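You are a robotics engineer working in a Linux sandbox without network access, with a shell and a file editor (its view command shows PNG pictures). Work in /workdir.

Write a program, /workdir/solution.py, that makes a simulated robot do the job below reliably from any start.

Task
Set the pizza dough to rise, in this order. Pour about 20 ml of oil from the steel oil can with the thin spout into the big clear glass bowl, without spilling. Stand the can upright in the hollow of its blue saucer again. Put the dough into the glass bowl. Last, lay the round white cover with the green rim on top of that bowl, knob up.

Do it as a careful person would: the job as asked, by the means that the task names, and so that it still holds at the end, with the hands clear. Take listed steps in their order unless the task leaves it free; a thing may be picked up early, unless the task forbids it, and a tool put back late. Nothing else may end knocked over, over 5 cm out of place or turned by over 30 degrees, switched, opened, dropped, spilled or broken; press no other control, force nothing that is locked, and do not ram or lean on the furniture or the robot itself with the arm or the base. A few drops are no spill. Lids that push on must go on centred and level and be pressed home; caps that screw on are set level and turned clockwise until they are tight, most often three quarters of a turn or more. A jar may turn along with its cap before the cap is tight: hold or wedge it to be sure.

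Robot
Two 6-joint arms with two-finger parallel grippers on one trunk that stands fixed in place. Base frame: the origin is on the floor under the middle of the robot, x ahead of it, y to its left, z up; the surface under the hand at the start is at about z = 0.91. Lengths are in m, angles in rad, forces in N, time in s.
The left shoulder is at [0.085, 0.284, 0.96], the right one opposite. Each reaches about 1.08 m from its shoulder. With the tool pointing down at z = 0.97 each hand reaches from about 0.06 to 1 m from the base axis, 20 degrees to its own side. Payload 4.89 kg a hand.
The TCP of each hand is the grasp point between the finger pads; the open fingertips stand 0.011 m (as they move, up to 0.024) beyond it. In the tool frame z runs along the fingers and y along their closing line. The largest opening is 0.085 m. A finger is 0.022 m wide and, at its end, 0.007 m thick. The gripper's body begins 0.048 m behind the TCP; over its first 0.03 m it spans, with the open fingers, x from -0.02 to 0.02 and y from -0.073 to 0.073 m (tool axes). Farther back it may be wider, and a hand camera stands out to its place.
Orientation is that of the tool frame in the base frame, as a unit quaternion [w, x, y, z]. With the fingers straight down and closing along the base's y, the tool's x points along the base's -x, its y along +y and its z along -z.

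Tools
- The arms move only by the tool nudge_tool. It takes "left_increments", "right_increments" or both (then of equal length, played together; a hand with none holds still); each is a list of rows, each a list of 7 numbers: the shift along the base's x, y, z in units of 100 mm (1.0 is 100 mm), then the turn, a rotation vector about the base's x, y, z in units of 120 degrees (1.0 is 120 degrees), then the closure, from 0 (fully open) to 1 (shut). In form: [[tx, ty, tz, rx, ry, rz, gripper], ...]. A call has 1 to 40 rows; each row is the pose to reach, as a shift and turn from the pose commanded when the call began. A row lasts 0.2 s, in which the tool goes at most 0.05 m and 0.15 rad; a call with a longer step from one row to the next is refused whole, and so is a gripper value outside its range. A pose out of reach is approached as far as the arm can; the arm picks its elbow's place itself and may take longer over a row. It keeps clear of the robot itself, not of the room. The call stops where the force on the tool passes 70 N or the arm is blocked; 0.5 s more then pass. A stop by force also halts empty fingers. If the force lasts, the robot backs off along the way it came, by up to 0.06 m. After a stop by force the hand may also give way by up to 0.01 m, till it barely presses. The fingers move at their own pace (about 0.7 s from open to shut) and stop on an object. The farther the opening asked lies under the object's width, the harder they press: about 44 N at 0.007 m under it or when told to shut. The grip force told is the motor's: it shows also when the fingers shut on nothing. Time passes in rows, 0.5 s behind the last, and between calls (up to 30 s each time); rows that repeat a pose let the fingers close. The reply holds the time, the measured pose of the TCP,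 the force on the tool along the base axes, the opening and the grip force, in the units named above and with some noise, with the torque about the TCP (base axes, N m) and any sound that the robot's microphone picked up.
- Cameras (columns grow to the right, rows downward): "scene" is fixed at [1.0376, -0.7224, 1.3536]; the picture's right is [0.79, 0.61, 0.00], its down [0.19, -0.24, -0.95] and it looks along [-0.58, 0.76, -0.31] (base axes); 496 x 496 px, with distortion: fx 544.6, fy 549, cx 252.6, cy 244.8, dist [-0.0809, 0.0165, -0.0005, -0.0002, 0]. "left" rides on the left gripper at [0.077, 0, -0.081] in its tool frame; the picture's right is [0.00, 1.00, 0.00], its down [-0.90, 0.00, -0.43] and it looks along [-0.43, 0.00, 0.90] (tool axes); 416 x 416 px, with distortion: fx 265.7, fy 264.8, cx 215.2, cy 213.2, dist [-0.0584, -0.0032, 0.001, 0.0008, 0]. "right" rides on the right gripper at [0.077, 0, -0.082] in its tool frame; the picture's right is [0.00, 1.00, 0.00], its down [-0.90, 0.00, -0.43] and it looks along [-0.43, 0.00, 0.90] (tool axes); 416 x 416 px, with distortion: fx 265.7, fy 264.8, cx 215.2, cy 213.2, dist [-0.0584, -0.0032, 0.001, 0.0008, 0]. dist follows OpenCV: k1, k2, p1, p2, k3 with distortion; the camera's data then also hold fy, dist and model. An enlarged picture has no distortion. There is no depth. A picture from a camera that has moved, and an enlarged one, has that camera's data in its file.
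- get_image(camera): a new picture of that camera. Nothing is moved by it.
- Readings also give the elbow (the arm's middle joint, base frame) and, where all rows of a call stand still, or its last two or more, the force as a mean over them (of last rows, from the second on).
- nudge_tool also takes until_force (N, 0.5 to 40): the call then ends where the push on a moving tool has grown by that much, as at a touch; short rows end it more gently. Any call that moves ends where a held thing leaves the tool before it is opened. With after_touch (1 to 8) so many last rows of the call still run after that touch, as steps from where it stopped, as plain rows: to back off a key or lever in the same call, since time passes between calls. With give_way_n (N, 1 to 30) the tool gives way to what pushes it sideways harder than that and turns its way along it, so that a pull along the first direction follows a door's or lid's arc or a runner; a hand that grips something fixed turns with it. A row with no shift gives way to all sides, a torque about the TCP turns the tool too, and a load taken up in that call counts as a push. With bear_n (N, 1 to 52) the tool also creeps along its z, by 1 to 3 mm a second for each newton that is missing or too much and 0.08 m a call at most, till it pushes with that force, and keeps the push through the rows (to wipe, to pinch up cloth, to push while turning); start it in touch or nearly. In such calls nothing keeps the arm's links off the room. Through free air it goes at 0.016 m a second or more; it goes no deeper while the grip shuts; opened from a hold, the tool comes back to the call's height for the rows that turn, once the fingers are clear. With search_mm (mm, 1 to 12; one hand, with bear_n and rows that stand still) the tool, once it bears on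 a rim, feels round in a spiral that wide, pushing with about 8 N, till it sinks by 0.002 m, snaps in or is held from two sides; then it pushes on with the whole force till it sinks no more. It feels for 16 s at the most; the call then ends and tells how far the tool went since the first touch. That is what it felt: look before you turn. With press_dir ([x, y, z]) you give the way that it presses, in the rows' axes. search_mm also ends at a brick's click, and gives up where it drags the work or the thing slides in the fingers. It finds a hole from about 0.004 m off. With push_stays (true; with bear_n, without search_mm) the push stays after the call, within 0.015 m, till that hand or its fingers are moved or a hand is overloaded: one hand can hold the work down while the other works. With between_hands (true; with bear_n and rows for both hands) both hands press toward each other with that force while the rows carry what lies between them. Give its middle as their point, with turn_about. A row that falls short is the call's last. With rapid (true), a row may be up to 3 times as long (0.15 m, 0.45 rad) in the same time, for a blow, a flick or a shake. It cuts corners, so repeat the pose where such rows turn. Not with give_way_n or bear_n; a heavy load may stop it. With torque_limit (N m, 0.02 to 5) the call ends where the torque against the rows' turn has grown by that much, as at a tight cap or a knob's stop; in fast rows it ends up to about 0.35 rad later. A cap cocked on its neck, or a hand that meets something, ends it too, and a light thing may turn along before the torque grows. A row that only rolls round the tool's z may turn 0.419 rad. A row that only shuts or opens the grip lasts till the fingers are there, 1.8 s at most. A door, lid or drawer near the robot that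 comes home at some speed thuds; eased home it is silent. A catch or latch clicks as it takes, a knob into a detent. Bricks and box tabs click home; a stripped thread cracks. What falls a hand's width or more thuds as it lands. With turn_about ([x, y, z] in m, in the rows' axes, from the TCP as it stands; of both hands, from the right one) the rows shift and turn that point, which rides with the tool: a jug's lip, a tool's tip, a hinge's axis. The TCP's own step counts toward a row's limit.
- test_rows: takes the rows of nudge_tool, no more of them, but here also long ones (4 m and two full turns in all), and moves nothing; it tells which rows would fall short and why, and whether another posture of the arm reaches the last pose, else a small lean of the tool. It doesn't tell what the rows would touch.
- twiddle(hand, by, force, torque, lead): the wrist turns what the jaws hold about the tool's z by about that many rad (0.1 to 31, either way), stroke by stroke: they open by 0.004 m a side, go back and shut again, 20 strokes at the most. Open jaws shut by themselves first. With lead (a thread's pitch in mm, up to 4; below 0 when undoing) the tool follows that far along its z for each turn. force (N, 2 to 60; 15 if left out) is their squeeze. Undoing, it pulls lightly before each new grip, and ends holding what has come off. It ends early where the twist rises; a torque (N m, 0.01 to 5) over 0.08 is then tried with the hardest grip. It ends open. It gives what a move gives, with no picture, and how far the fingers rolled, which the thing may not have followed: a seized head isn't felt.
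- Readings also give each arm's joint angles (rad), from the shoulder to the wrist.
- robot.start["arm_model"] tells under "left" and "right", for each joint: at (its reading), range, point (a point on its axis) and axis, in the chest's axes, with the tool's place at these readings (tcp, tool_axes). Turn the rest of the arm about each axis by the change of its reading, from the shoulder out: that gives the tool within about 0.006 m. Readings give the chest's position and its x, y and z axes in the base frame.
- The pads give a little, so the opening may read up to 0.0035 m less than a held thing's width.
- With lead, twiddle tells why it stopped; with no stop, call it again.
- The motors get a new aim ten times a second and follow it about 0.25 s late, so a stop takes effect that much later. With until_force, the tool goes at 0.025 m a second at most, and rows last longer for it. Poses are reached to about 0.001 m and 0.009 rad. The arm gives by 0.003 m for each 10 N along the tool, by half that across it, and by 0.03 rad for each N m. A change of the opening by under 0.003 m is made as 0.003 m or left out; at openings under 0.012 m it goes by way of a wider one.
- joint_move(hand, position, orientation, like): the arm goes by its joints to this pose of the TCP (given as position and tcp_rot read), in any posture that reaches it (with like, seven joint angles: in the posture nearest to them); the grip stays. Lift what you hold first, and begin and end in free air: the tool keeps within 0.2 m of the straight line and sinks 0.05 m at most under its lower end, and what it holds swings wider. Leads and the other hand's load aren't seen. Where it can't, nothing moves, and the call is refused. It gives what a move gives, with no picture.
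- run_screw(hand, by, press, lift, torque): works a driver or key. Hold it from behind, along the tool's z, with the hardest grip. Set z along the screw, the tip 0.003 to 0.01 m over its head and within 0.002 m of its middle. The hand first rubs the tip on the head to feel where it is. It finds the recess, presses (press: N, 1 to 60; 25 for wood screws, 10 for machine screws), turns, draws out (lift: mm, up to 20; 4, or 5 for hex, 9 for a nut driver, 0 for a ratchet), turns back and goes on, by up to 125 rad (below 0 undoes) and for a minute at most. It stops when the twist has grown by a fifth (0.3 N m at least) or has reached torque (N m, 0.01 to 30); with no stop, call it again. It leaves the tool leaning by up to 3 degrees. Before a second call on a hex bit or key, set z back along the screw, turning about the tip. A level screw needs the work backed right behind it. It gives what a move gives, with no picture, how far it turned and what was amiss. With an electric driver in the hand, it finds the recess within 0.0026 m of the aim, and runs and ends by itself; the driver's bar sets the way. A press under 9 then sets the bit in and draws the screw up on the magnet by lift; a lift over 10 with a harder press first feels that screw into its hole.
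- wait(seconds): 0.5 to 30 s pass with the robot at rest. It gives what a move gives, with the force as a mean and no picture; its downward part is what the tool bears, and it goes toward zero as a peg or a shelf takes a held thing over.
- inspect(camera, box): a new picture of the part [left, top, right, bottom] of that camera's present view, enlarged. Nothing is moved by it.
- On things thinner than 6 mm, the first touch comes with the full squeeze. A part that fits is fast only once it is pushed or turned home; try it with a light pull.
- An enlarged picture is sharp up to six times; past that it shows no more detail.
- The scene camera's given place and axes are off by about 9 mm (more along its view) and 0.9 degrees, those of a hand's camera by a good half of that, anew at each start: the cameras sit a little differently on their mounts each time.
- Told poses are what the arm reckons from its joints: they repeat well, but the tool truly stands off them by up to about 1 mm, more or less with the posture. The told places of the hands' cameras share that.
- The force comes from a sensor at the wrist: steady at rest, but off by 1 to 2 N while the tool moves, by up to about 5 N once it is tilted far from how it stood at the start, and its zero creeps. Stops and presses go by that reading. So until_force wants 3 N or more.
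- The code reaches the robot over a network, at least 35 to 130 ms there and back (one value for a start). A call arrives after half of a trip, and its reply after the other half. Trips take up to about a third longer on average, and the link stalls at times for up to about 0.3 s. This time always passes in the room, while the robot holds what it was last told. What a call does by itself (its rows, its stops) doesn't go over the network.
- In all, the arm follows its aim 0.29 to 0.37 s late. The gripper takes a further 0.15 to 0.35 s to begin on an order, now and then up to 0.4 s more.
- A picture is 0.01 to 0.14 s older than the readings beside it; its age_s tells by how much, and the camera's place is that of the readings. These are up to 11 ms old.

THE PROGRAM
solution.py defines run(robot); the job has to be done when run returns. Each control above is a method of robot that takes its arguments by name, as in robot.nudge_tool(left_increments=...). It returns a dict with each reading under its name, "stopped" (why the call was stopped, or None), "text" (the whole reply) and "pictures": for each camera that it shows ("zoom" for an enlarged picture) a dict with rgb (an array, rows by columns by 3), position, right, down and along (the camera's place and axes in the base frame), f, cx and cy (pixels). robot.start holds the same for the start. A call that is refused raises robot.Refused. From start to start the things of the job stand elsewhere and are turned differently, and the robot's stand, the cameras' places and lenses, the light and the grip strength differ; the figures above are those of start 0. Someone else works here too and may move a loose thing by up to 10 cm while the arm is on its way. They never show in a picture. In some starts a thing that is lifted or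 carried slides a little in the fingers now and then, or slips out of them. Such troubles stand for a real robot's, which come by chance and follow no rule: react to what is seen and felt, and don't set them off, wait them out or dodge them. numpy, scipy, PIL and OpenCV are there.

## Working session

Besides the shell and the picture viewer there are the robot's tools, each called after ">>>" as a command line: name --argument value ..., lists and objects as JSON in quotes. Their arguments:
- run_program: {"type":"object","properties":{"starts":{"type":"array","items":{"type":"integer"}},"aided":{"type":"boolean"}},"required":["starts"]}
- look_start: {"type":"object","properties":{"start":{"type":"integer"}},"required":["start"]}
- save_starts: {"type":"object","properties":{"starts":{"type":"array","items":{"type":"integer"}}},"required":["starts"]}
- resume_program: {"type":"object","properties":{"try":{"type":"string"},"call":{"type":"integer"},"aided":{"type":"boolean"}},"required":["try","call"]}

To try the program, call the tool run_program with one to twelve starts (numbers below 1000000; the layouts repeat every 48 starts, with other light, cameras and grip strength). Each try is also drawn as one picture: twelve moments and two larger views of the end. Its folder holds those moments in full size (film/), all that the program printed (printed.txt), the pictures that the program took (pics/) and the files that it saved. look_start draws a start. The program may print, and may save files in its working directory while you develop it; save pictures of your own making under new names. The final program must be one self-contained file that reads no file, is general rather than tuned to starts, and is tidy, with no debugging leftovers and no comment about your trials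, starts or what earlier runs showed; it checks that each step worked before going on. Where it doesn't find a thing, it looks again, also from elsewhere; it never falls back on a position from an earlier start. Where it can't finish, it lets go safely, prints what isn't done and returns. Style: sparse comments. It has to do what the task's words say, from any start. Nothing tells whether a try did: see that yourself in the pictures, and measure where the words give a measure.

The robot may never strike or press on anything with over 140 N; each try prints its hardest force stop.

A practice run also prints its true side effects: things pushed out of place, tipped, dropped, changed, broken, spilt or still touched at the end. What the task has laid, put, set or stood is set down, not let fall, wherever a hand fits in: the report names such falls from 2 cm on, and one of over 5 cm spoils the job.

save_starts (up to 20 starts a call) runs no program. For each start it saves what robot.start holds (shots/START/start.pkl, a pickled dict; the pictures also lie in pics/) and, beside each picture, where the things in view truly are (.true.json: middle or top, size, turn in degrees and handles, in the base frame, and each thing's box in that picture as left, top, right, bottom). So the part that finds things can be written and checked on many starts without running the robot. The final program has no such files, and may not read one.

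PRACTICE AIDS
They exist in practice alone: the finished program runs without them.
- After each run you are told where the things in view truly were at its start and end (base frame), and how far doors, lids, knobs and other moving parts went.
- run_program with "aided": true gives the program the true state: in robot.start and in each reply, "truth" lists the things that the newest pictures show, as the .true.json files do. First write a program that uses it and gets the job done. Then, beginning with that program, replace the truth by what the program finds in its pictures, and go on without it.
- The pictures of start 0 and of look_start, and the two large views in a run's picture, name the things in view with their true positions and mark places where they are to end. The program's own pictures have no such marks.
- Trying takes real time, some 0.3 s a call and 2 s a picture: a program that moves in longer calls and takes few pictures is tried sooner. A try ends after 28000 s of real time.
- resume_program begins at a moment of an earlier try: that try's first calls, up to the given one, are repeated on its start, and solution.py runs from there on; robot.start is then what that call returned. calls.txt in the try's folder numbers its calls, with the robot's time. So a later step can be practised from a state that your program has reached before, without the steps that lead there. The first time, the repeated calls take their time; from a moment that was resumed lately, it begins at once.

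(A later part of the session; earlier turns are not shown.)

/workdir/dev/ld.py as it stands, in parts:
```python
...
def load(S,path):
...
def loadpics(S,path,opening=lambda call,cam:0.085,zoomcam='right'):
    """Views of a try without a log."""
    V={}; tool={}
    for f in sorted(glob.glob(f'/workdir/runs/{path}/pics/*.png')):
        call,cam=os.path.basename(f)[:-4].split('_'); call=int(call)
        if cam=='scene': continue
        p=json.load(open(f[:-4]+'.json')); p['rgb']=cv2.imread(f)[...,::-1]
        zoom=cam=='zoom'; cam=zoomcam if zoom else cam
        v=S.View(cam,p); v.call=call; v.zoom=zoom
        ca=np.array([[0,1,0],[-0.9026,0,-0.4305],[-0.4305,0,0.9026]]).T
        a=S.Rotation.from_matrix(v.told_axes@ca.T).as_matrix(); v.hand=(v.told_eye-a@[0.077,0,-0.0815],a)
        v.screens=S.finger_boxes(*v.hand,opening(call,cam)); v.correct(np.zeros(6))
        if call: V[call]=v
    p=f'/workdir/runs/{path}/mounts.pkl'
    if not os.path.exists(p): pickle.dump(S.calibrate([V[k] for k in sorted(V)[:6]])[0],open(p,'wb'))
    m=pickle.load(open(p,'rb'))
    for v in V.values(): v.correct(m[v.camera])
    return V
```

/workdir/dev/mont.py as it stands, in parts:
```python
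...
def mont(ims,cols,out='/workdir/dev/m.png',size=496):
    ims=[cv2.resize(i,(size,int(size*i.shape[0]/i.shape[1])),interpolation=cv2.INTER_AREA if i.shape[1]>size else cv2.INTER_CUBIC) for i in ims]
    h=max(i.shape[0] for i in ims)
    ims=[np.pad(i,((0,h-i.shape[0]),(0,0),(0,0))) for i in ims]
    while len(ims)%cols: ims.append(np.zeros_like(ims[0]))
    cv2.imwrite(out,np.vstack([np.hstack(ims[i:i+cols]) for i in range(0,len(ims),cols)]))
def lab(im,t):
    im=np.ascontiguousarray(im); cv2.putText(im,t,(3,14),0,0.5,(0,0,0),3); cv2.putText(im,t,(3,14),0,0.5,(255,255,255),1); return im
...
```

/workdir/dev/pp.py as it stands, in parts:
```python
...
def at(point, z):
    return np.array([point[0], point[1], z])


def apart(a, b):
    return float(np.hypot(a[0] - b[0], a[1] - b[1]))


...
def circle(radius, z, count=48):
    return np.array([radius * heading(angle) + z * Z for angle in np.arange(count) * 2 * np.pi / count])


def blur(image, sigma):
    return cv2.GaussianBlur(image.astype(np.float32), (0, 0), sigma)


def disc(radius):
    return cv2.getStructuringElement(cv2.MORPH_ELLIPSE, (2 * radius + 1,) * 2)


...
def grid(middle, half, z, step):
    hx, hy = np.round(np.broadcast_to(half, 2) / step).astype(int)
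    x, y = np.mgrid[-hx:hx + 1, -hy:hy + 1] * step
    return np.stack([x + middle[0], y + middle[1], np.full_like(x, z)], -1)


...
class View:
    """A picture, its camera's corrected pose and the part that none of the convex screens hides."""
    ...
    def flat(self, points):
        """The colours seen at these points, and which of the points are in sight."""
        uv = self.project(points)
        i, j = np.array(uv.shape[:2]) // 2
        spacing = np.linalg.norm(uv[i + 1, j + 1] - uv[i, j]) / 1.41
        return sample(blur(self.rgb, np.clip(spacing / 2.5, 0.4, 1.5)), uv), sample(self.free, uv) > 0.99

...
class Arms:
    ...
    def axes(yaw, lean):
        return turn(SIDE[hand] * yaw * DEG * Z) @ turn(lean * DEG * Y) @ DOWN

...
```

>>> run_program --starts '[32,33,34,35,36,37,38,39,40,41,42,43]'

```text
start 32: the program ran to its end; ended at 174 s after 131 calls; force stops 0; side effects: none; picture: runs/023_start32/film.png
truly, at the start (base frame, m): steel oil can middle [0.663, 0.273, 0.998], turned -114.0 degrees; glass mixing bowl middle [0.392, 0.06, 0.965], turned -90.0 degrees; saucer top [0.665, 0.278, 0.914], turned -90.0 degrees; pizza dough middle [0.568, -0.271, 0.933]; round bowl cover middle [0.411, 0.343, 0.929], turned -91.0 degrees; glass bowl rim top [0.392, 0.06, 1.02], turned -90.0 degrees; oil can lid middle [0.665, 0.278, 1.094], turned to -0.0 degrees (shut 0.0, open 105.0); blue saucer middle [0.665, 0.278, 0.92], turned -90.0 degrees
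truly, at the end (base frame, m): steel oil can middle [0.664, 0.273, 0.999], turned -114.0 degrees; glass mixing bowl middle [0.392, 0.06, 0.965], turned -90.0 degrees; round bowl cover middle [0.393, 0.061, 1.039], turned -151.0 degrees; glass bowl rim top [0.392, 0.06, 1.02], turned -90.0 degrees; oil can lid middle [0.666, 0.278, 1.095], turned to -0.0 degrees (shut 0.0, open 105.0); blue saucer middle [0.665, 0.278, 0.92], turned -90.0 degrees
truly, parts that move: oil can lid turns from 0 (shut) to 105 (open) degrees: -0 at the start, -0 to -0 on the way, -0 at the end; brush bristles turns from -60 (shut) to 60 (open) degrees: 1.7 at the start, 1.7 to 1.7 on the way, 1.7 at the end
About 20 ml of oil are in the bowl.
The dough is set to rise.

start 33: the program ran to its end; ended at 169 s after 133 calls; force stops 0; side effects: none; picture: runs/023_start33/film.png
truly, at the start (base frame, m): steel oil can middle [0.663, 0.323, 0.998], turned -114.0 degrees; glass mixing bowl middle [0.6, 0.086, 0.965], turned -4.0 degrees; saucer top [0.665, 0.328, 0.914], turned -90.0 degrees; pizza dough middle [0.568, -0.221, 0.933]; round bowl cover middle [0.419, 0.456, 0.929], turned -90.0 degrees; glass bowl rim top [0.6, 0.086, 1.02], turned -4.0 degrees; oil can lid middle [0.665, 0.328, 1.094], turned to -0.0 degrees (shut 0.0, open 105.0)
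truly, at the end (base frame, m): steel oil can middle [0.663, 0.324, 0.999], turned -118.0 degrees; glass mixing bowl middle [0.6, 0.086, 0.965], turned -4.0 degrees; round bowl cover middle [0.599, 0.085, 1.039], turned -148.0 degrees; glass bowl rim top [0.6, 0.086, 1.02], turned -4.0 degrees; oil can lid middle [0.665, 0.328, 1.095], turned to -0.0 degrees (shut 0.0, open 105.0); brush bristles middle [0.733, 0.239, 0.916], turned to 1.7 degrees (shut -60.0, open 60.0); blue saucer middle [0.665, 0.328, 0.92], turned -90.0 degrees; silicone basting brush middle [0.79, 0.305, 0.916], turned -131.0 degrees
truly, parts that move: oil can lid turns from 0 (shut) to 105 (open) degrees: -0 at the start, -0 to -0 on the way, -0 at the end; brush bristles turns from -60 (shut) to 60 (open) degrees: 1.7 at the start, 1.7 to 1.7 on the way, 1.7 at the end
About 19 ml of oil are in the bowl.
The dough is set to rise.

start 34: the program ran to its end; ended at 228 s after 167 calls; force stops 0; side effects: none; picture: runs/023_start34/film.png
truly, at the start (base frame, m): steel oil can middle [0.663, 0.273, 0.998], turned -114.0 degrees; glass mixing bowl middle [0.787, -0.058, 0.965], turned -177.0 degrees; saucer top [0.665, 0.278, 0.914], turned -90.0 degrees; pizza dough middle [0.568, -0.271, 0.933]; round bowl cover middle [0.362, 0.226, 0.929], turned 153.0 degrees; glass bowl rim top [0.787, -0.058, 1.02], turned -177.0 degrees; oil can lid middle [0.665, 0.278, 1.094], turned to -0.0 degrees (shut 0.0, open 105.0); blue saucer middle [0.665, 0.278, 0.92], turned -90.0 degrees; brush bristles middle [0.733, 0.189, 0.916], turned to 1.7 degrees (shut -60.0, open 60.0)
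truly, at the end (base frame, m): steel oil can middle [0.663, 0.273, 0.998], turned -116.0 degrees; glass mixing bowl middle [0.787, -0.058, 0.965], turned -177.0 degrees; saucer top [0.665, 0.278, 0.914], turned -90.0 degrees; round bowl cover middle [0.79, -0.056, 1.039], turned 46.0 degrees; glass bowl rim top [0.787, -0.058, 1.02], turned -177.0 degrees; oil can lid middle [0.665, 0.277, 1.094], turned to -0.0 degrees (shut 0.0, open 105.0); brush bristles middle [0.733, 0.189, 0.916], turned to 1.7 degrees (shut -60.0, open 60.0); silicone basting brush middle [0.789, 0.255, 0.916], turned -130.0 degrees; blue saucer middle [0.665, 0.278, 0.92], turned -90.0 degrees
truly, parts that move: oil can lid turns from 0 (shut) to 105 (open) degrees: -0 at the start, -0 to -0 on the way, -0 at the end; brush bristles turns from -60 (shut) to 60 (open) degrees: 1.7 at the start, 1.7 to 1.7 on the way, 1.7 at the end
About 20 ml of oil are in the bowl.
Trouble with the cover: it has slid too far in the fingers
The dough is set to rise.

start 35: the program ran to its end; ended at 176 s after 133 calls; force stops 0; side effects: none; picture: runs/023_start35/film.png
truly, at the start (base frame, m): steel oil can middle [0.613, 0.273, 0.998], turned -114.0 degrees; glass mixing bowl middle [0.495, 0.007, 0.965], turned 177.0 degrees; saucer top [0.615, 0.278, 0.914], turned -90.0 degrees; pizza dough middle [0.518, -0.271, 0.933]; round bowl cover middle [0.31, 0.382, 0.929], turned 88.0 degrees; glass bowl rim top [0.495, 0.007, 1.02], turned 177.0 degrees; oil can lid middle [0.615, 0.278, 1.094], turned to -0.0 degrees (shut 0.0, open 105.0); blue saucer middle [0.615, 0.278, 0.92], turned -90.0 degrees
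truly, at the end (base frame, m): steel oil can middle [0.613, 0.274, 0.998], turned -117.0 degrees; glass mixing bowl middle [0.495, 0.007, 0.965], turned 177.0 degrees; round bowl cover middle [0.496, 0.008, 1.039], turned 29.0 degrees; glass bowl rim top [0.495, 0.007, 1.02], turned 177.0 degrees; oil can lid middle [0.615, 0.279, 1.094], turned to -0.0 degrees (shut 0.0, open 105.0); brush bristles middle [0.683, 0.189, 0.916], turned to 1.7 degrees (shut -60.0, open 60.0); blue saucer middle [0.615, 0.278, 0.92], turned -90.0 degrees; silicone basting brush middle [0.74, 0.255, 0.916], turned -131.0 degrees
truly, parts that move: oil can lid turns from 0 (shut) to 105 (open) degrees: -0 at the start, -0 to -0 on the way, -0 at the end; brush bristles turns from -60 (shut) to 60 (open) degrees: 1.7 at the start, 1.7 to 1.7 on the way, 1.7 at the end
About 21 ml of oil are in the bowl.
The dough is set to rise.

start 36: the program ran to its end; ended at 174 s after 135 calls; force stops 0; side effects: none; picture: runs/023_start36/film.png
truly, at the start (base frame, m): steel oil can middle [0.663, 0.273, 0.998], turned -114.0 degrees; glass mixing bowl middle [0.784, -0.053, 0.965], turned -91.0 degrees; saucer top [0.665, 0.278, 0.914], turned -90.0 degrees; pizza dough middle [0.568, -0.271, 0.933]; round bowl cover middle [0.338, 0.463, 0.929], turned -84.0 degrees; glass bowl rim top [0.784, -0.053, 1.02], turned -91.0 degrees; oil can lid middle [0.665, 0.278, 1.094], turned to -0.0 degrees (shut 0.0, open 105.0); blue saucer middle [0.665, 0.278, 0.92], turned -90.0 degrees; brush bristles middle [0.733, 0.189, 0.916], turned to 1.7 degrees (shut -60.0, open 60.0)
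truly, at the end (base frame, m): steel oil can middle [0.664, 0.272, 0.998], turned -114.0 degrees; glass mixing bowl middle [0.784, -0.053, 0.965], turned -91.0 degrees; saucer top [0.666, 0.277, 0.914], turned -90.0 degrees; round bowl cover middle [0.786, -0.053, 1.039], turned 171.0 degrees; glass bowl rim top [0.784, -0.053, 1.02], turned -91.0 degrees; oil can lid middle [0.666, 0.277, 1.094], turned to -0.0 degrees (shut 0.0, open 105.0); brush bristles middle [0.733, 0.189, 0.916], turned to 1.7 degrees (shut -60.0, open 60.0); silicone basting brush middle [0.79, 0.255, 0.916], turned -131.0 degrees; blue saucer middle [0.666, 0.277, 0.92], turned -90.0 degrees
truly, parts that move: oil can lid turns from 0 (shut) to 105 (open) degrees: -0 at the start, -0 to -0 on the way, -0 at the end; brush bristles turns from -60 (shut) to 60 (open) degrees: 1.7 at the start, 1.7 to 1.7 on the way, 1.7 at the end
About 20 ml of oil are in the bowl.
The dough is set to rise.

start 37: the program ran to its end; ended at 167 s after 133 calls; force stops 0; side effects: none; picture: runs/023_start37/film.png
truly, at the start (base frame, m): steel oil can middle [0.663, 0.223, 0.998], turned -114.0 degrees; glass mixing bowl middle [0.322, -0.049, 0.965], turned -1.0 degrees; pizza dough middle [0.568, -0.321, 0.933]; round bowl cover middle [0.364, 0.282, 0.929], turned 2.0 degrees; glass bowl rim top [0.322, -0.049, 1.02], turned -1.0 degrees; oil can lid middle [0.665, 0.228, 1.094], turned to -0.0 degrees (shut 0.0, open 105.0)
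truly, at the end (base frame, m): steel oil can middle [0.663, 0.223, 0.998], turned -117.0 degrees; glass mixing bowl middle [0.322, -0.049, 0.965], turned -1.0 degrees; saucer top [0.665, 0.228, 0.914], turned -90.0 degrees; round bowl cover middle [0.323, -0.047, 1.039], turned -58.0 degrees; glass bowl rim top [0.322, -0.049, 1.02], turned -1.0 degrees
truly, parts that move: oil can lid turns from 0 (shut) to 105 (open) degrees: -0 at the start, -0 to -0 on the way, -0 at the end; brush bristles turns from -60 (shut) to 60 (open) degrees: 1.7 at the start, 1.7 to 1.7 on the way, 1.7 at the end
About 19 ml of oil are in the bowl.
The dough is set to rise.

start 38: the program ran to its end; ended at 175 s after 131 calls; force stops 0; side effects: none; picture: runs/023_start38/film.png
truly, at the start (base frame, m): steel oil can middle [0.663, 0.273, 0.998], turned -114.0 degrees; glass mixing bowl middle [0.676, 0.036, 0.965], turned 86.0 degrees; saucer top [0.665, 0.278, 0.914], turned -90.0 degrees; pizza dough middle [0.568, -0.271, 0.933]; round bowl cover middle [0.357, 0.445, 0.929], turned -3.0 degrees; glass bowl rim top [0.676, 0.036, 1.02], turned 86.0 degrees; oil can lid middle [0.665, 0.278, 1.094], turned to -0.0 degrees (shut 0.0, open 105.0); blue saucer middle [0.665, 0.278, 0.92], turned -90.0 degrees
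truly, at the end (base frame, m): steel oil can middle [0.663, 0.274, 0.999], turned -115.0 degrees; glass mixing bowl middle [0.676, 0.036, 0.965], turned 86.0 degrees; round bowl cover middle [0.676, 0.036, 1.039], turned -63.0 degrees; glass bowl rim top [0.676, 0.036, 1.02], turned 86.0 degrees; oil can lid middle [0.665, 0.278, 1.095], turned to -0.0 degrees (shut 0.0, open 105.0); brush bristles middle [0.733, 0.189, 0.916], turned to 1.7 degrees (shut -60.0, open 60.0); silicone basting brush middle [0.79, 0.255, 0.916], turned -131.0 degrees; blue saucer middle [0.665, 0.278, 0.92], turned -90.0 degrees
truly, parts that move: oil can lid turns from 0 (shut) to 105 (open) degrees: -0 at the start, -0 to -0 on the way, -0 at the end; brush bristles turns from -60 (shut) to 60 (open) degrees: 1.7 at the start, 1.7 to 1.7 on the way, 1.7 at the end
About 19 ml of oil are in the bowl.
The dough is set to rise.

start 39: the program ran to its end; ended at 172 s after 131 calls; force stops 0; side effects: none; picture: runs/023_start39/film.png
truly, at the start (base frame, m): steel oil can middle [0.663, 0.273, 0.998], turned -114.0 degrees; glass mixing bowl middle [0.623, 0.014, 0.965], turned -106.0 degrees; saucer top [0.665, 0.278, 0.914], turned -90.0 degrees; pizza dough middle [0.568, -0.271, 0.933]; round bowl cover middle [0.34, 0.481, 0.929], turned 89.0 degrees; glass bowl rim top [0.623, 0.014, 1.02], turned -106.0 degrees; oil can lid middle [0.665, 0.278, 1.094], turned to -0.0 degrees (shut 0.0, open 105.0)
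truly, at the end (base frame, m): steel oil can middle [0.663, 0.273, 0.998], turned -114.0 degrees; glass mixing bowl middle [0.623, 0.014, 0.965], turned -106.0 degrees; round bowl cover middle [0.624, 0.015, 1.039], turned 29.0 degrees; glass bowl rim top [0.623, 0.014, 1.02], turned -106.0 degrees; oil can lid middle [0.665, 0.278, 1.094], turned to -0.0 degrees (shut 0.0, open 105.0); brush bristles middle [0.733, 0.189, 0.916], turned to 1.7 degrees (shut -60.0, open 60.0); silicone basting brush middle [0.79, 0.255, 0.916], turned -131.0 degrees; blue saucer middle [0.665, 0.278, 0.92], turned -90.0 degrees
truly, parts that move: oil can lid turns from 0 (shut) to 105 (open) degrees: -0 at the start, -0 to -0 on the way, -0 at the end; brush bristles turns from -60 (shut) to 60 (open) degrees: 1.7 at the start, 1.7 to 1.7 on the way, 1.7 at the end
About 19 ml of oil are in the bowl.
The dough is set to rise.

start 40: the program ran to its end; ended at 234 s after 171 calls; force stops 0; side effects: none; picture: runs/023_start40/film.png
truly, at the start (base frame, m): steel oil can middle [0.663, 0.273, 0.998], turned -114.0 degrees; glass mixing bowl middle [0.371, 0.017, 0.965], turned 110.0 degrees; saucer top [0.665, 0.278, 0.914], turned -90.0 degrees; pizza dough middle [0.568, -0.271, 0.933]; round bowl cover middle [0.412, 0.419, 0.929], turned 87.0 degrees; glass bowl rim top [0.371, 0.017, 1.02], turned 110.0 degrees; oil can lid middle [0.665, 0.278, 1.094], turned to -0.0 degrees (shut 0.0, open 105.0); blue saucer middle [0.665, 0.278, 0.92], turned -90.0 degrees; brush bristles middle [0.733, 0.189, 0.916], turned to 1.7 degrees (shut -60.0, open 60.0); silicone basting brush middle [0.79, 0.255, 0.916], turned -131.0 degrees
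truly, at the end (base frame, m): steel oil can middle [0.662, 0.273, 0.998], turned -119.0 degrees; glass mixing bowl middle [0.371, 0.017, 0.965], turned 110.0 degrees; round bowl cover middle [0.371, 0.019, 1.039], turned 26.0 degrees; glass bowl rim top [0.371, 0.017, 1.02], turned 110.0 degrees; oil can lid middle [0.665, 0.278, 1.094], turned to -0.0 degrees (shut 0.0, open 105.0)
truly, parts that move: oil can lid turns from 0 (shut) to 105 (open) degrees: -0 at the start, -0 to 0.1 on the way, -0 at the end; brush bristles turns from -60 (shut) to 60 (open) degrees: 1.7 at the start, 1.7 to 1.7 on the way, 1.7 at the end
About 19 ml of oil are in the bowl.
Trouble with the cover: it is not where it was expected
Trouble with the cover: it has slid too far in the fingers
The dough is set to rise.

start 41: the program ran to its end; ended at 170 s after 133 calls; force stops 0; side effects: none; picture: runs/023_start41/film.png
truly, at the start (base frame, m): steel oil can middle [0.713, 0.323, 0.998], turned -114.0 degrees; glass mixing bowl middle [0.59, 0.01, 0.965], turned 6.0 degrees; saucer top [0.715, 0.328, 0.914], turned -90.0 degrees; pizza dough middle [0.618, -0.221, 0.933]; round bowl cover middle [0.441, 0.342, 0.929], turned -94.0 degrees; glass bowl rim top [0.59, 0.01, 1.02], turned 6.0 degrees; oil can lid middle [0.715, 0.328, 1.094], turned to -0.0 degrees (shut 0.0, open 105.0)
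truly, at the end (base frame, m): steel oil can middle [0.713, 0.322, 0.998], turned -115.0 degrees; glass mixing bowl middle [0.59, 0.01, 0.965], turned 6.0 degrees; round bowl cover middle [0.59, 0.012, 1.039], turned -153.0 degrees; glass bowl rim top [0.59, 0.01, 1.02], turned 6.0 degrees; oil can lid middle [0.715, 0.327, 1.094], turned to -0.0 degrees (shut 0.0, open 105.0); brush bristles middle [0.783, 0.239, 0.916], turned to 1.7 degrees (shut -60.0, open 60.0); blue saucer middle [0.715, 0.328, 0.92], turned -90.0 degrees; silicone basting brush middle [0.84, 0.305, 0.916], turned -131.0 degrees
truly, parts that move: oil can lid turns from 0 (shut) to 105 (open) degrees: -0 at the start, -0 to -0 on the way, -0 at the end; brush bristles turns from -60 (shut) to 60 (open) degrees: 1.7 at the start, 1.7 to 1.7 on the way, 1.7 at the end
About 19 ml of oil are in the bowl.
The dough is set to rise.

start 42: the program ran to its end; ended at 186 s after 132 calls; force stops 0; side effects: none; picture: runs/023_start42/film.png
truly, at the start (base frame, m): steel oil can middle [0.663, 0.173, 0.998], turned -114.0 degrees; glass mixing bowl middle [0.815, -0.12, 0.965], turned 114.0 degrees; saucer top [0.665, 0.178, 0.914], turned -90.0 degrees; pizza dough middle [0.568, -0.371, 0.933]; round bowl cover middle [0.368, 0.389, 0.929], turned -139.0 degrees; glass bowl rim top [0.815, -0.12, 1.02], turned 114.0 degrees; oil can lid middle [0.665, 0.178, 1.094], turned to -0.0 degrees (shut 0.0, open 105.0)
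truly, at the end (base frame, m): steel oil can middle [0.662, 0.173, 0.998], turned -118.0 degrees; glass mixing bowl middle [0.815, -0.12, 0.965], turned 114.0 degrees; saucer top [0.665, 0.178, 0.914], turned -90.0 degrees; round bowl cover middle [0.816, -0.121, 1.039], turned 158.0 degrees; glass bowl rim top [0.815, -0.12, 1.02], turned 114.0 degrees; oil can lid middle [0.665, 0.177, 1.094], turned to -0.0 degrees (shut 0.0, open 105.0); brush bristles middle [0.733, 0.089, 0.916], turned to 1.7 degrees (shut -60.0, open 60.0); silicone basting brush middle [0.789, 0.155, 0.916], turned -130.0 degrees; blue saucer middle [0.665, 0.178, 0.92], turned -90.0 degrees
truly, parts that move: oil can lid turns from 0 (shut) to 105 (open) degrees: -0 at the start, -0 to -0 on the way, -0 at the end; brush bristles turns from -60 (shut) to 60 (open) degrees: 1.7 at the start, 1.7 to 1.7 on the way, 1.7 at the end
About 21 ml of oil are in the bowl.
The dough is set to rise.

start 43: the program ran to its end; ended at 251 s after 168 calls; force stops 0; side effects: none; picture: runs/023_start43/film.png
truly, at the start (base frame, m): steel oil can middle [0.613, 0.223, 0.998], turned -114.0 degrees; glass mixing bowl middle [0.375, -0.05, 0.965], turned -98.0 degrees; pizza dough middle [0.518, -0.321, 0.933]; round bowl cover middle [0.285, 0.363, 0.929], turned 86.0 degrees; glass bowl rim top [0.375, -0.05, 1.02], turned -98.0 degrees; oil can lid middle [0.615, 0.228, 1.094], turned to -0.0 degrees (shut 0.0, open 105.0); blue saucer middle [0.615, 0.228, 0.92], turned -90.0 degrees; brush bristles middle [0.683, 0.139, 0.916], turned to 1.7 degrees (shut -60.0, open 60.0); silicone basting brush middle [0.74, 0.205, 0.916], turned -131.0 degrees
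truly, at the end (base frame, m): steel oil can middle [0.613, 0.224, 0.998], turned -116.0 degrees; glass mixing bowl middle [0.375, -0.05, 0.965], turned -98.0 degrees; saucer top [0.615, 0.228, 0.914], turned -90.0 degrees; round bowl cover middle [0.374, -0.05, 1.039], turned 25.0 degrees; glass bowl rim top [0.375, -0.05, 1.02], turned -98.0 degrees; oil can lid middle [0.615, 0.229, 1.094], turned to -0.0 degrees (shut 0.0, open 105.0)
truly, parts that move: oil can lid turns from 0 (shut) to 105 (open) degrees: -0 at the start, -0 to -0 on the way, -0 at the end; brush bristles turns from -60 (shut) to 60 (open) degrees: 1.7 at the start, 1.7 to 1.7 on the way, 1.7 at the end
About 19 ml of oil are in the bowl.
Trouble with the cover: stopped in row 8 (left hand): the held thing left the tool; the commanded pose is now the measured one
Trouble with the cover: stopped in row 5 (left hand): the held thing left the tool; the commanded pose is now the measured one
Trouble in letting go: stopped in row 1 (left hand): the held thing left the tool; the commanded pose is now the measured one
The dough is set to rise.
```

```bash
cd /workdir; ls runs/023_start32/pics | grep png | tr '\n' ' '; echo; ls runs/023_start43/pics | grep png | tail -48 | tr '\n' ' '; echo; tail -62 runs/023_start43/calls.txt | awk '{printf "%s:%s:%s ", $1,$2,substr($4,1,3)}'; echo; ls runs/023_start40/pics | grep png | tail -48 | tr '\n' ' '; cat runs/023_start32/pics/0[67]*zoom.json | head -c 600
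```

```text
000_left.png 000_right.png 000_scene.png 001_left.png 002_right.png 004_left.png 005_right.png 008_left.png 009_right.png 012_left.png 013_zoom.png 015_left.png 018_left.png 019_zoom.png 024_left.png 025_zoom.png 028_right.png 029_zoom.png 030_left.png 031_zoom.png 034_zoom.png 035_zoom.png 037_zoom.png 039_zoom.png 041_zoom.png 043_zoom.png 046_zoom.png 048_zoom.png 050_zoom.png 052_zoom.png 054_zoom.png 057_zoom.png 059_zoom.png 061_zoom.png 063_zoom.png 065_zoom.png 068_zoom.png 070_zoom.png 074_left.png 075_zoom.png 078_right.png 079_zoom.png 080_left.png 081_zoom.png 084_zoom.png 085_left.png 086_zoom.png 090_left.png 091_zoom.png 096_left.png 097_zoom.png 100_right.png 103_right.png 105_right.png 114_left.png 115_right.png 124_left.png 125_right.png 126_right.png 128_left.png 134_left.png 138_right.png 139_zoom.png 140_left.png 142_zoom.png 143_left.png 144_zoom.png 148_left.png 149_zoom.png 154_left.png 
068_zoom.png 072_left.png 073_zoom.png 076_right.png 077_zoom.png 078_left.png 079_zoom.png 082_zoom.png 083_left.png 084_zoom.png 088_left.png 089_zoom.png 094_left.png 095_zoom.png 098_right.png 101_right.png 103_right.png 112_left.png 113_right.png 122_left.png 123_right.png 124_right.png 126_left.png 137_left.png 138_right.png 141_left.png 142_right.png 144_left.png 145_right.png 148_left.png 153_left.png 161_left.png 162_right.png 165_left.png 166_right.png 168_left.png 169_right.png 172_left.png 177_left.png 181_right.png 182_zoom.png 183_left.png 185_zoom.png 186_left.png 187_zoom.png 190_left.png 192_zoom.png 196_left.png 
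107:141.4:get 108:142.9:nud 109:145.3:nud 110:147.8:nud 111:149.9:nud 112:151.0:nud 113:153.0:nud 114:154.7:nud 115:156.6:nud 116:156.8:get 117:156.9:get 118:163.2:nud 119:163.3:get 120:163.4:get 121:168.6:nud 122:168.7:get 123:168.8:get 124:178.0:nud 125:178.1:get 126:179.6:nud 127:181.9:nud 128:183.9:nud 129:185.6:nud 130:185.7:get 131:188.2:nud 132:188.8:nud 133:189.9:nud 134:191.8:nud 135:193.6:nud 136:195.1:nud 137:195.2:get 138:195.3:get 139:201.7:nud 140:201.8:get 141:201.9:get 142:207.1:nud 143:207.2:get 144:207.3:get 145:219.1:nud 146:219.2:get 147:220.9:nud 148:223.2:nud 149:226.0:nud 150:227.7:nud 151:227.9:get 152:230.2:nud 153:232.6:nud 154:232.7:get 155:232.9:ins 156:233.2:get 157:238.3:nud 158:238.4:ins 159:238.7:get 160:238.8:ins 161:241.6:nud 162:244.8:nud 163:244.9:get 164:245.0:ins 165:247.5:nud 166:249.3:nud 167:250.8:nud 168:250.9:get 
076_zoom.png 080_left.png 081_zoom.png 084_right.png 085_zoom.png 086_left.png 087_zoom.png 090_zoom.png 091_left.png 092_zoom.png 096_left.png 097_zoom.png 102_left.png 103_zoom.png 106_right.png 109_right.png 111_right.png 120_left.png 121_right.png 130_left.png 131_right.png 132_right.png 134_left.png 139_left.png 140_right.png 143_left.png 144_right.png 146_left.png 147_right.png 150_left.png 155_left.png 163_left.png 164_right.png 167_left.png 168_right.png 171_left.png 172_right.png 174_left.png 180_left.png 183_right.png 184_zoom.png 185_left.png 188_zoom.png 189_left.png 190_zoom.png 193_left.png 194_zoom.png 198_left.png {"position": [0.267, -0.0924, 1.3298], "right": [-0.7678, 0.6407, 0.0009], "down": [0.5352, 0.6405, 0.5507], "along": [0.3522, 0.4233, -0.8348], "f": 843.9, "cx": 210.5, "cy": 323.7, "age_s": 0.12}{"position": [0.267, -0.0924, 1.3298], "right": [-0.7678, 0.6407, 0.0009], "down": [0.5352, 0.6406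, 0.5506], "along": [0.3522, 0.4232, -0.8348], "f": 843.9, "cx": 210.5, "cy": 323.7, "age_s": 0.098}{"position": [0.267, -0.0924, 1.3298], "right": [-0.7678, 0.6407, 0.0009], "down": [0.5352, 0.6405, 0.5507], "along": [0.3522, 0.4233, -0.8348], "f": 843.9, "cx": 210.5, "cy": 323.7, "age_s": 0.122}{"posit
```

View /workdir/runs/023_start43/film.png

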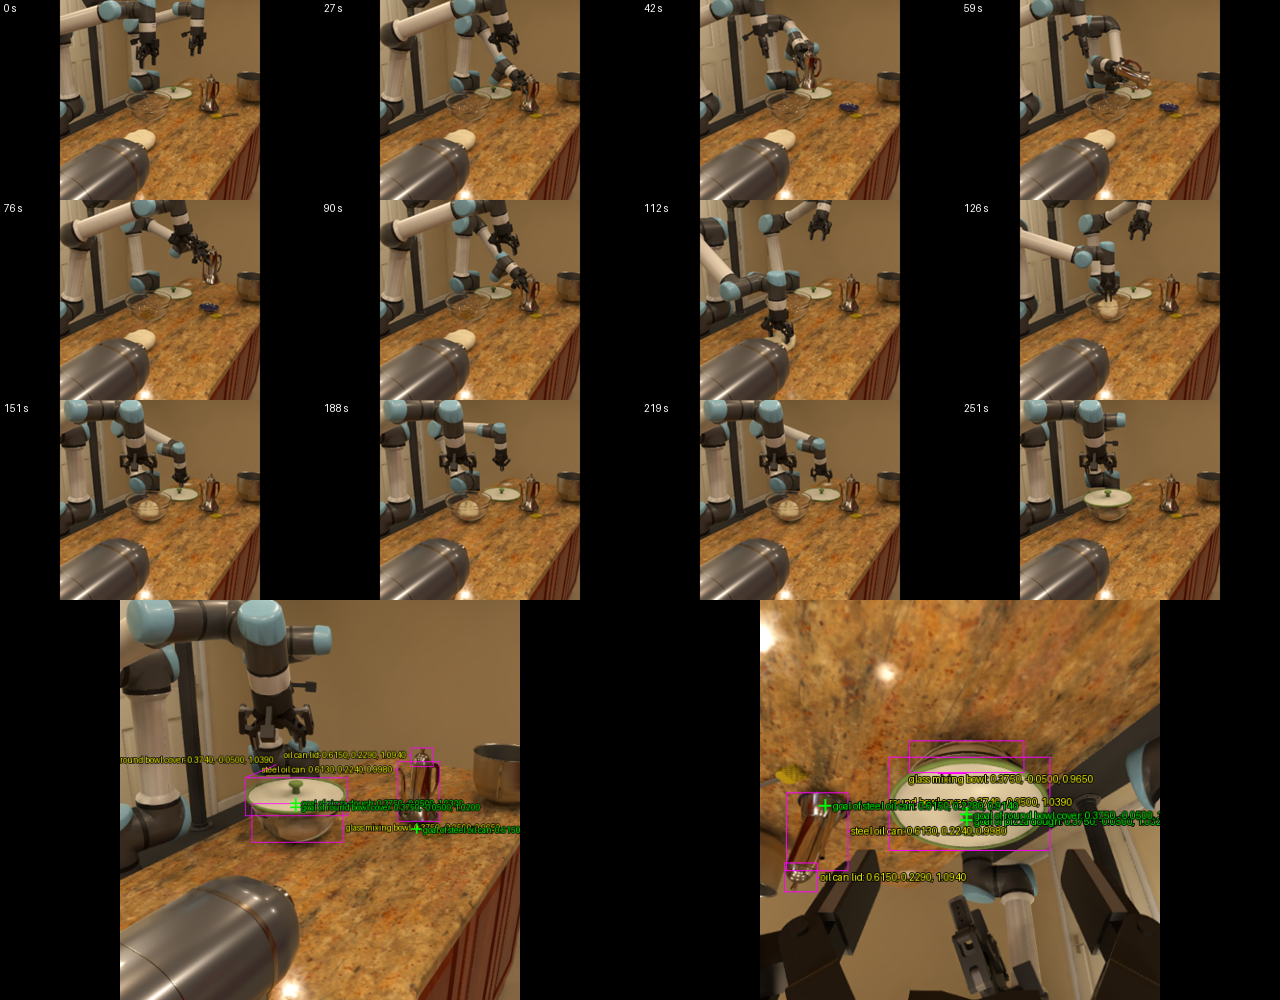

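```bash
cd /workdir/dev; cat > ver.py <<'E'
from ld import *
import pp as S
def view(f):
    p=json.load(open(f[:-4]+'.json')); p['rgb']=cv2.imread(f)[...,::-1]; return S.View('left',p)
A=[];B=[]
for d in sorted(glob.glob(f'/workdir/runs/{sys.argv[1]}_start*'),key=lambda d:int(d.split('start')[-1])):
    F=sorted(glob.glob(d+'/pics/*.png')); z=''.join('z' if 'zoom' in f else '.' for f in F)
    i=z.rindex('zzzzzz')+5; last=view(F[i])
    ray=last.axes@np.r_[(np.array([208,208])-last.middle)/last.focal,1]; b=S.at(last.eye+ray*(S.BOWL_FLOOR-last.eye[2])/ray[2],0.91)
    pts=S.grid(b,0.075,S.BOWL_FLOOR,0.000625); v=view(F[i+2]); rgb,seen=v.flat(pts); tag='after'
    if seen[40:-40,40:-40].mean()<0.7: rgb,seen=last.flat(pts); tag='last'
    im=np.ascontiguousarray(np.clip(rgb*1.2,0,255).astype(np.uint8)[...,::-1])
    j=z.rindex('.z',0,i)+2; old=view(F[j]).flat(pts)[0]; new=last.flat(pts)[0]
    f=lambda x:S.blur(np.log((x[...,1]+4)/(x[...,2]+4)),2); m=cv2.morphologyEx((f(new)-f(old)>0.2).astype(np.uint8),cv2.MORPH_OPEN,S.disc(6))
    c=cv2.minEnclosingCircle(max(cv2.findContours(m,0,1)[0],key=cv2.contourArea))[0]
    for ml,col in((15,(255,255,0)),(20,(0,255,0)),(25,(255,0,255))):
        r=np.sqrt(ml/3.2/np.pi*1000)/0.625
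        for a in np.arange(0,6.28,0.3): cv2.circle(im,(int(c[0]+r*np.cos(a)+.5),int(c[1]+r*np.sin(a)+.5)),1,col,-1)
    A.append(lab(im,d.split('start')[-1]+' '+tag))
    k=z.index('........',i); e=z.index('z',k)
    def good(f):
        v=view(f); return abs(v.eye[2]-1.31)<0.012 and S.apart(v.eye,b)<0.22
    c=[f for f in F[k:e] if good(f)]; B.append(lab(np.ascontiguousarray(view(c[-1]).flat(S.grid(b,0.2,0.95,0.0016))[0].astype(np.uint8)[...,::-1]),d.split('start')[-1]))
n=6; out=[]
for i in range(0,len(A),n):
    for X in (A,B): out+=X[i:i+n]+[np.zeros_like(A[0])]*(n-len(X[i:i+n]))
mont(out,n,size=241)
E
python3 ver.py 023
```

```text
(no output)
```

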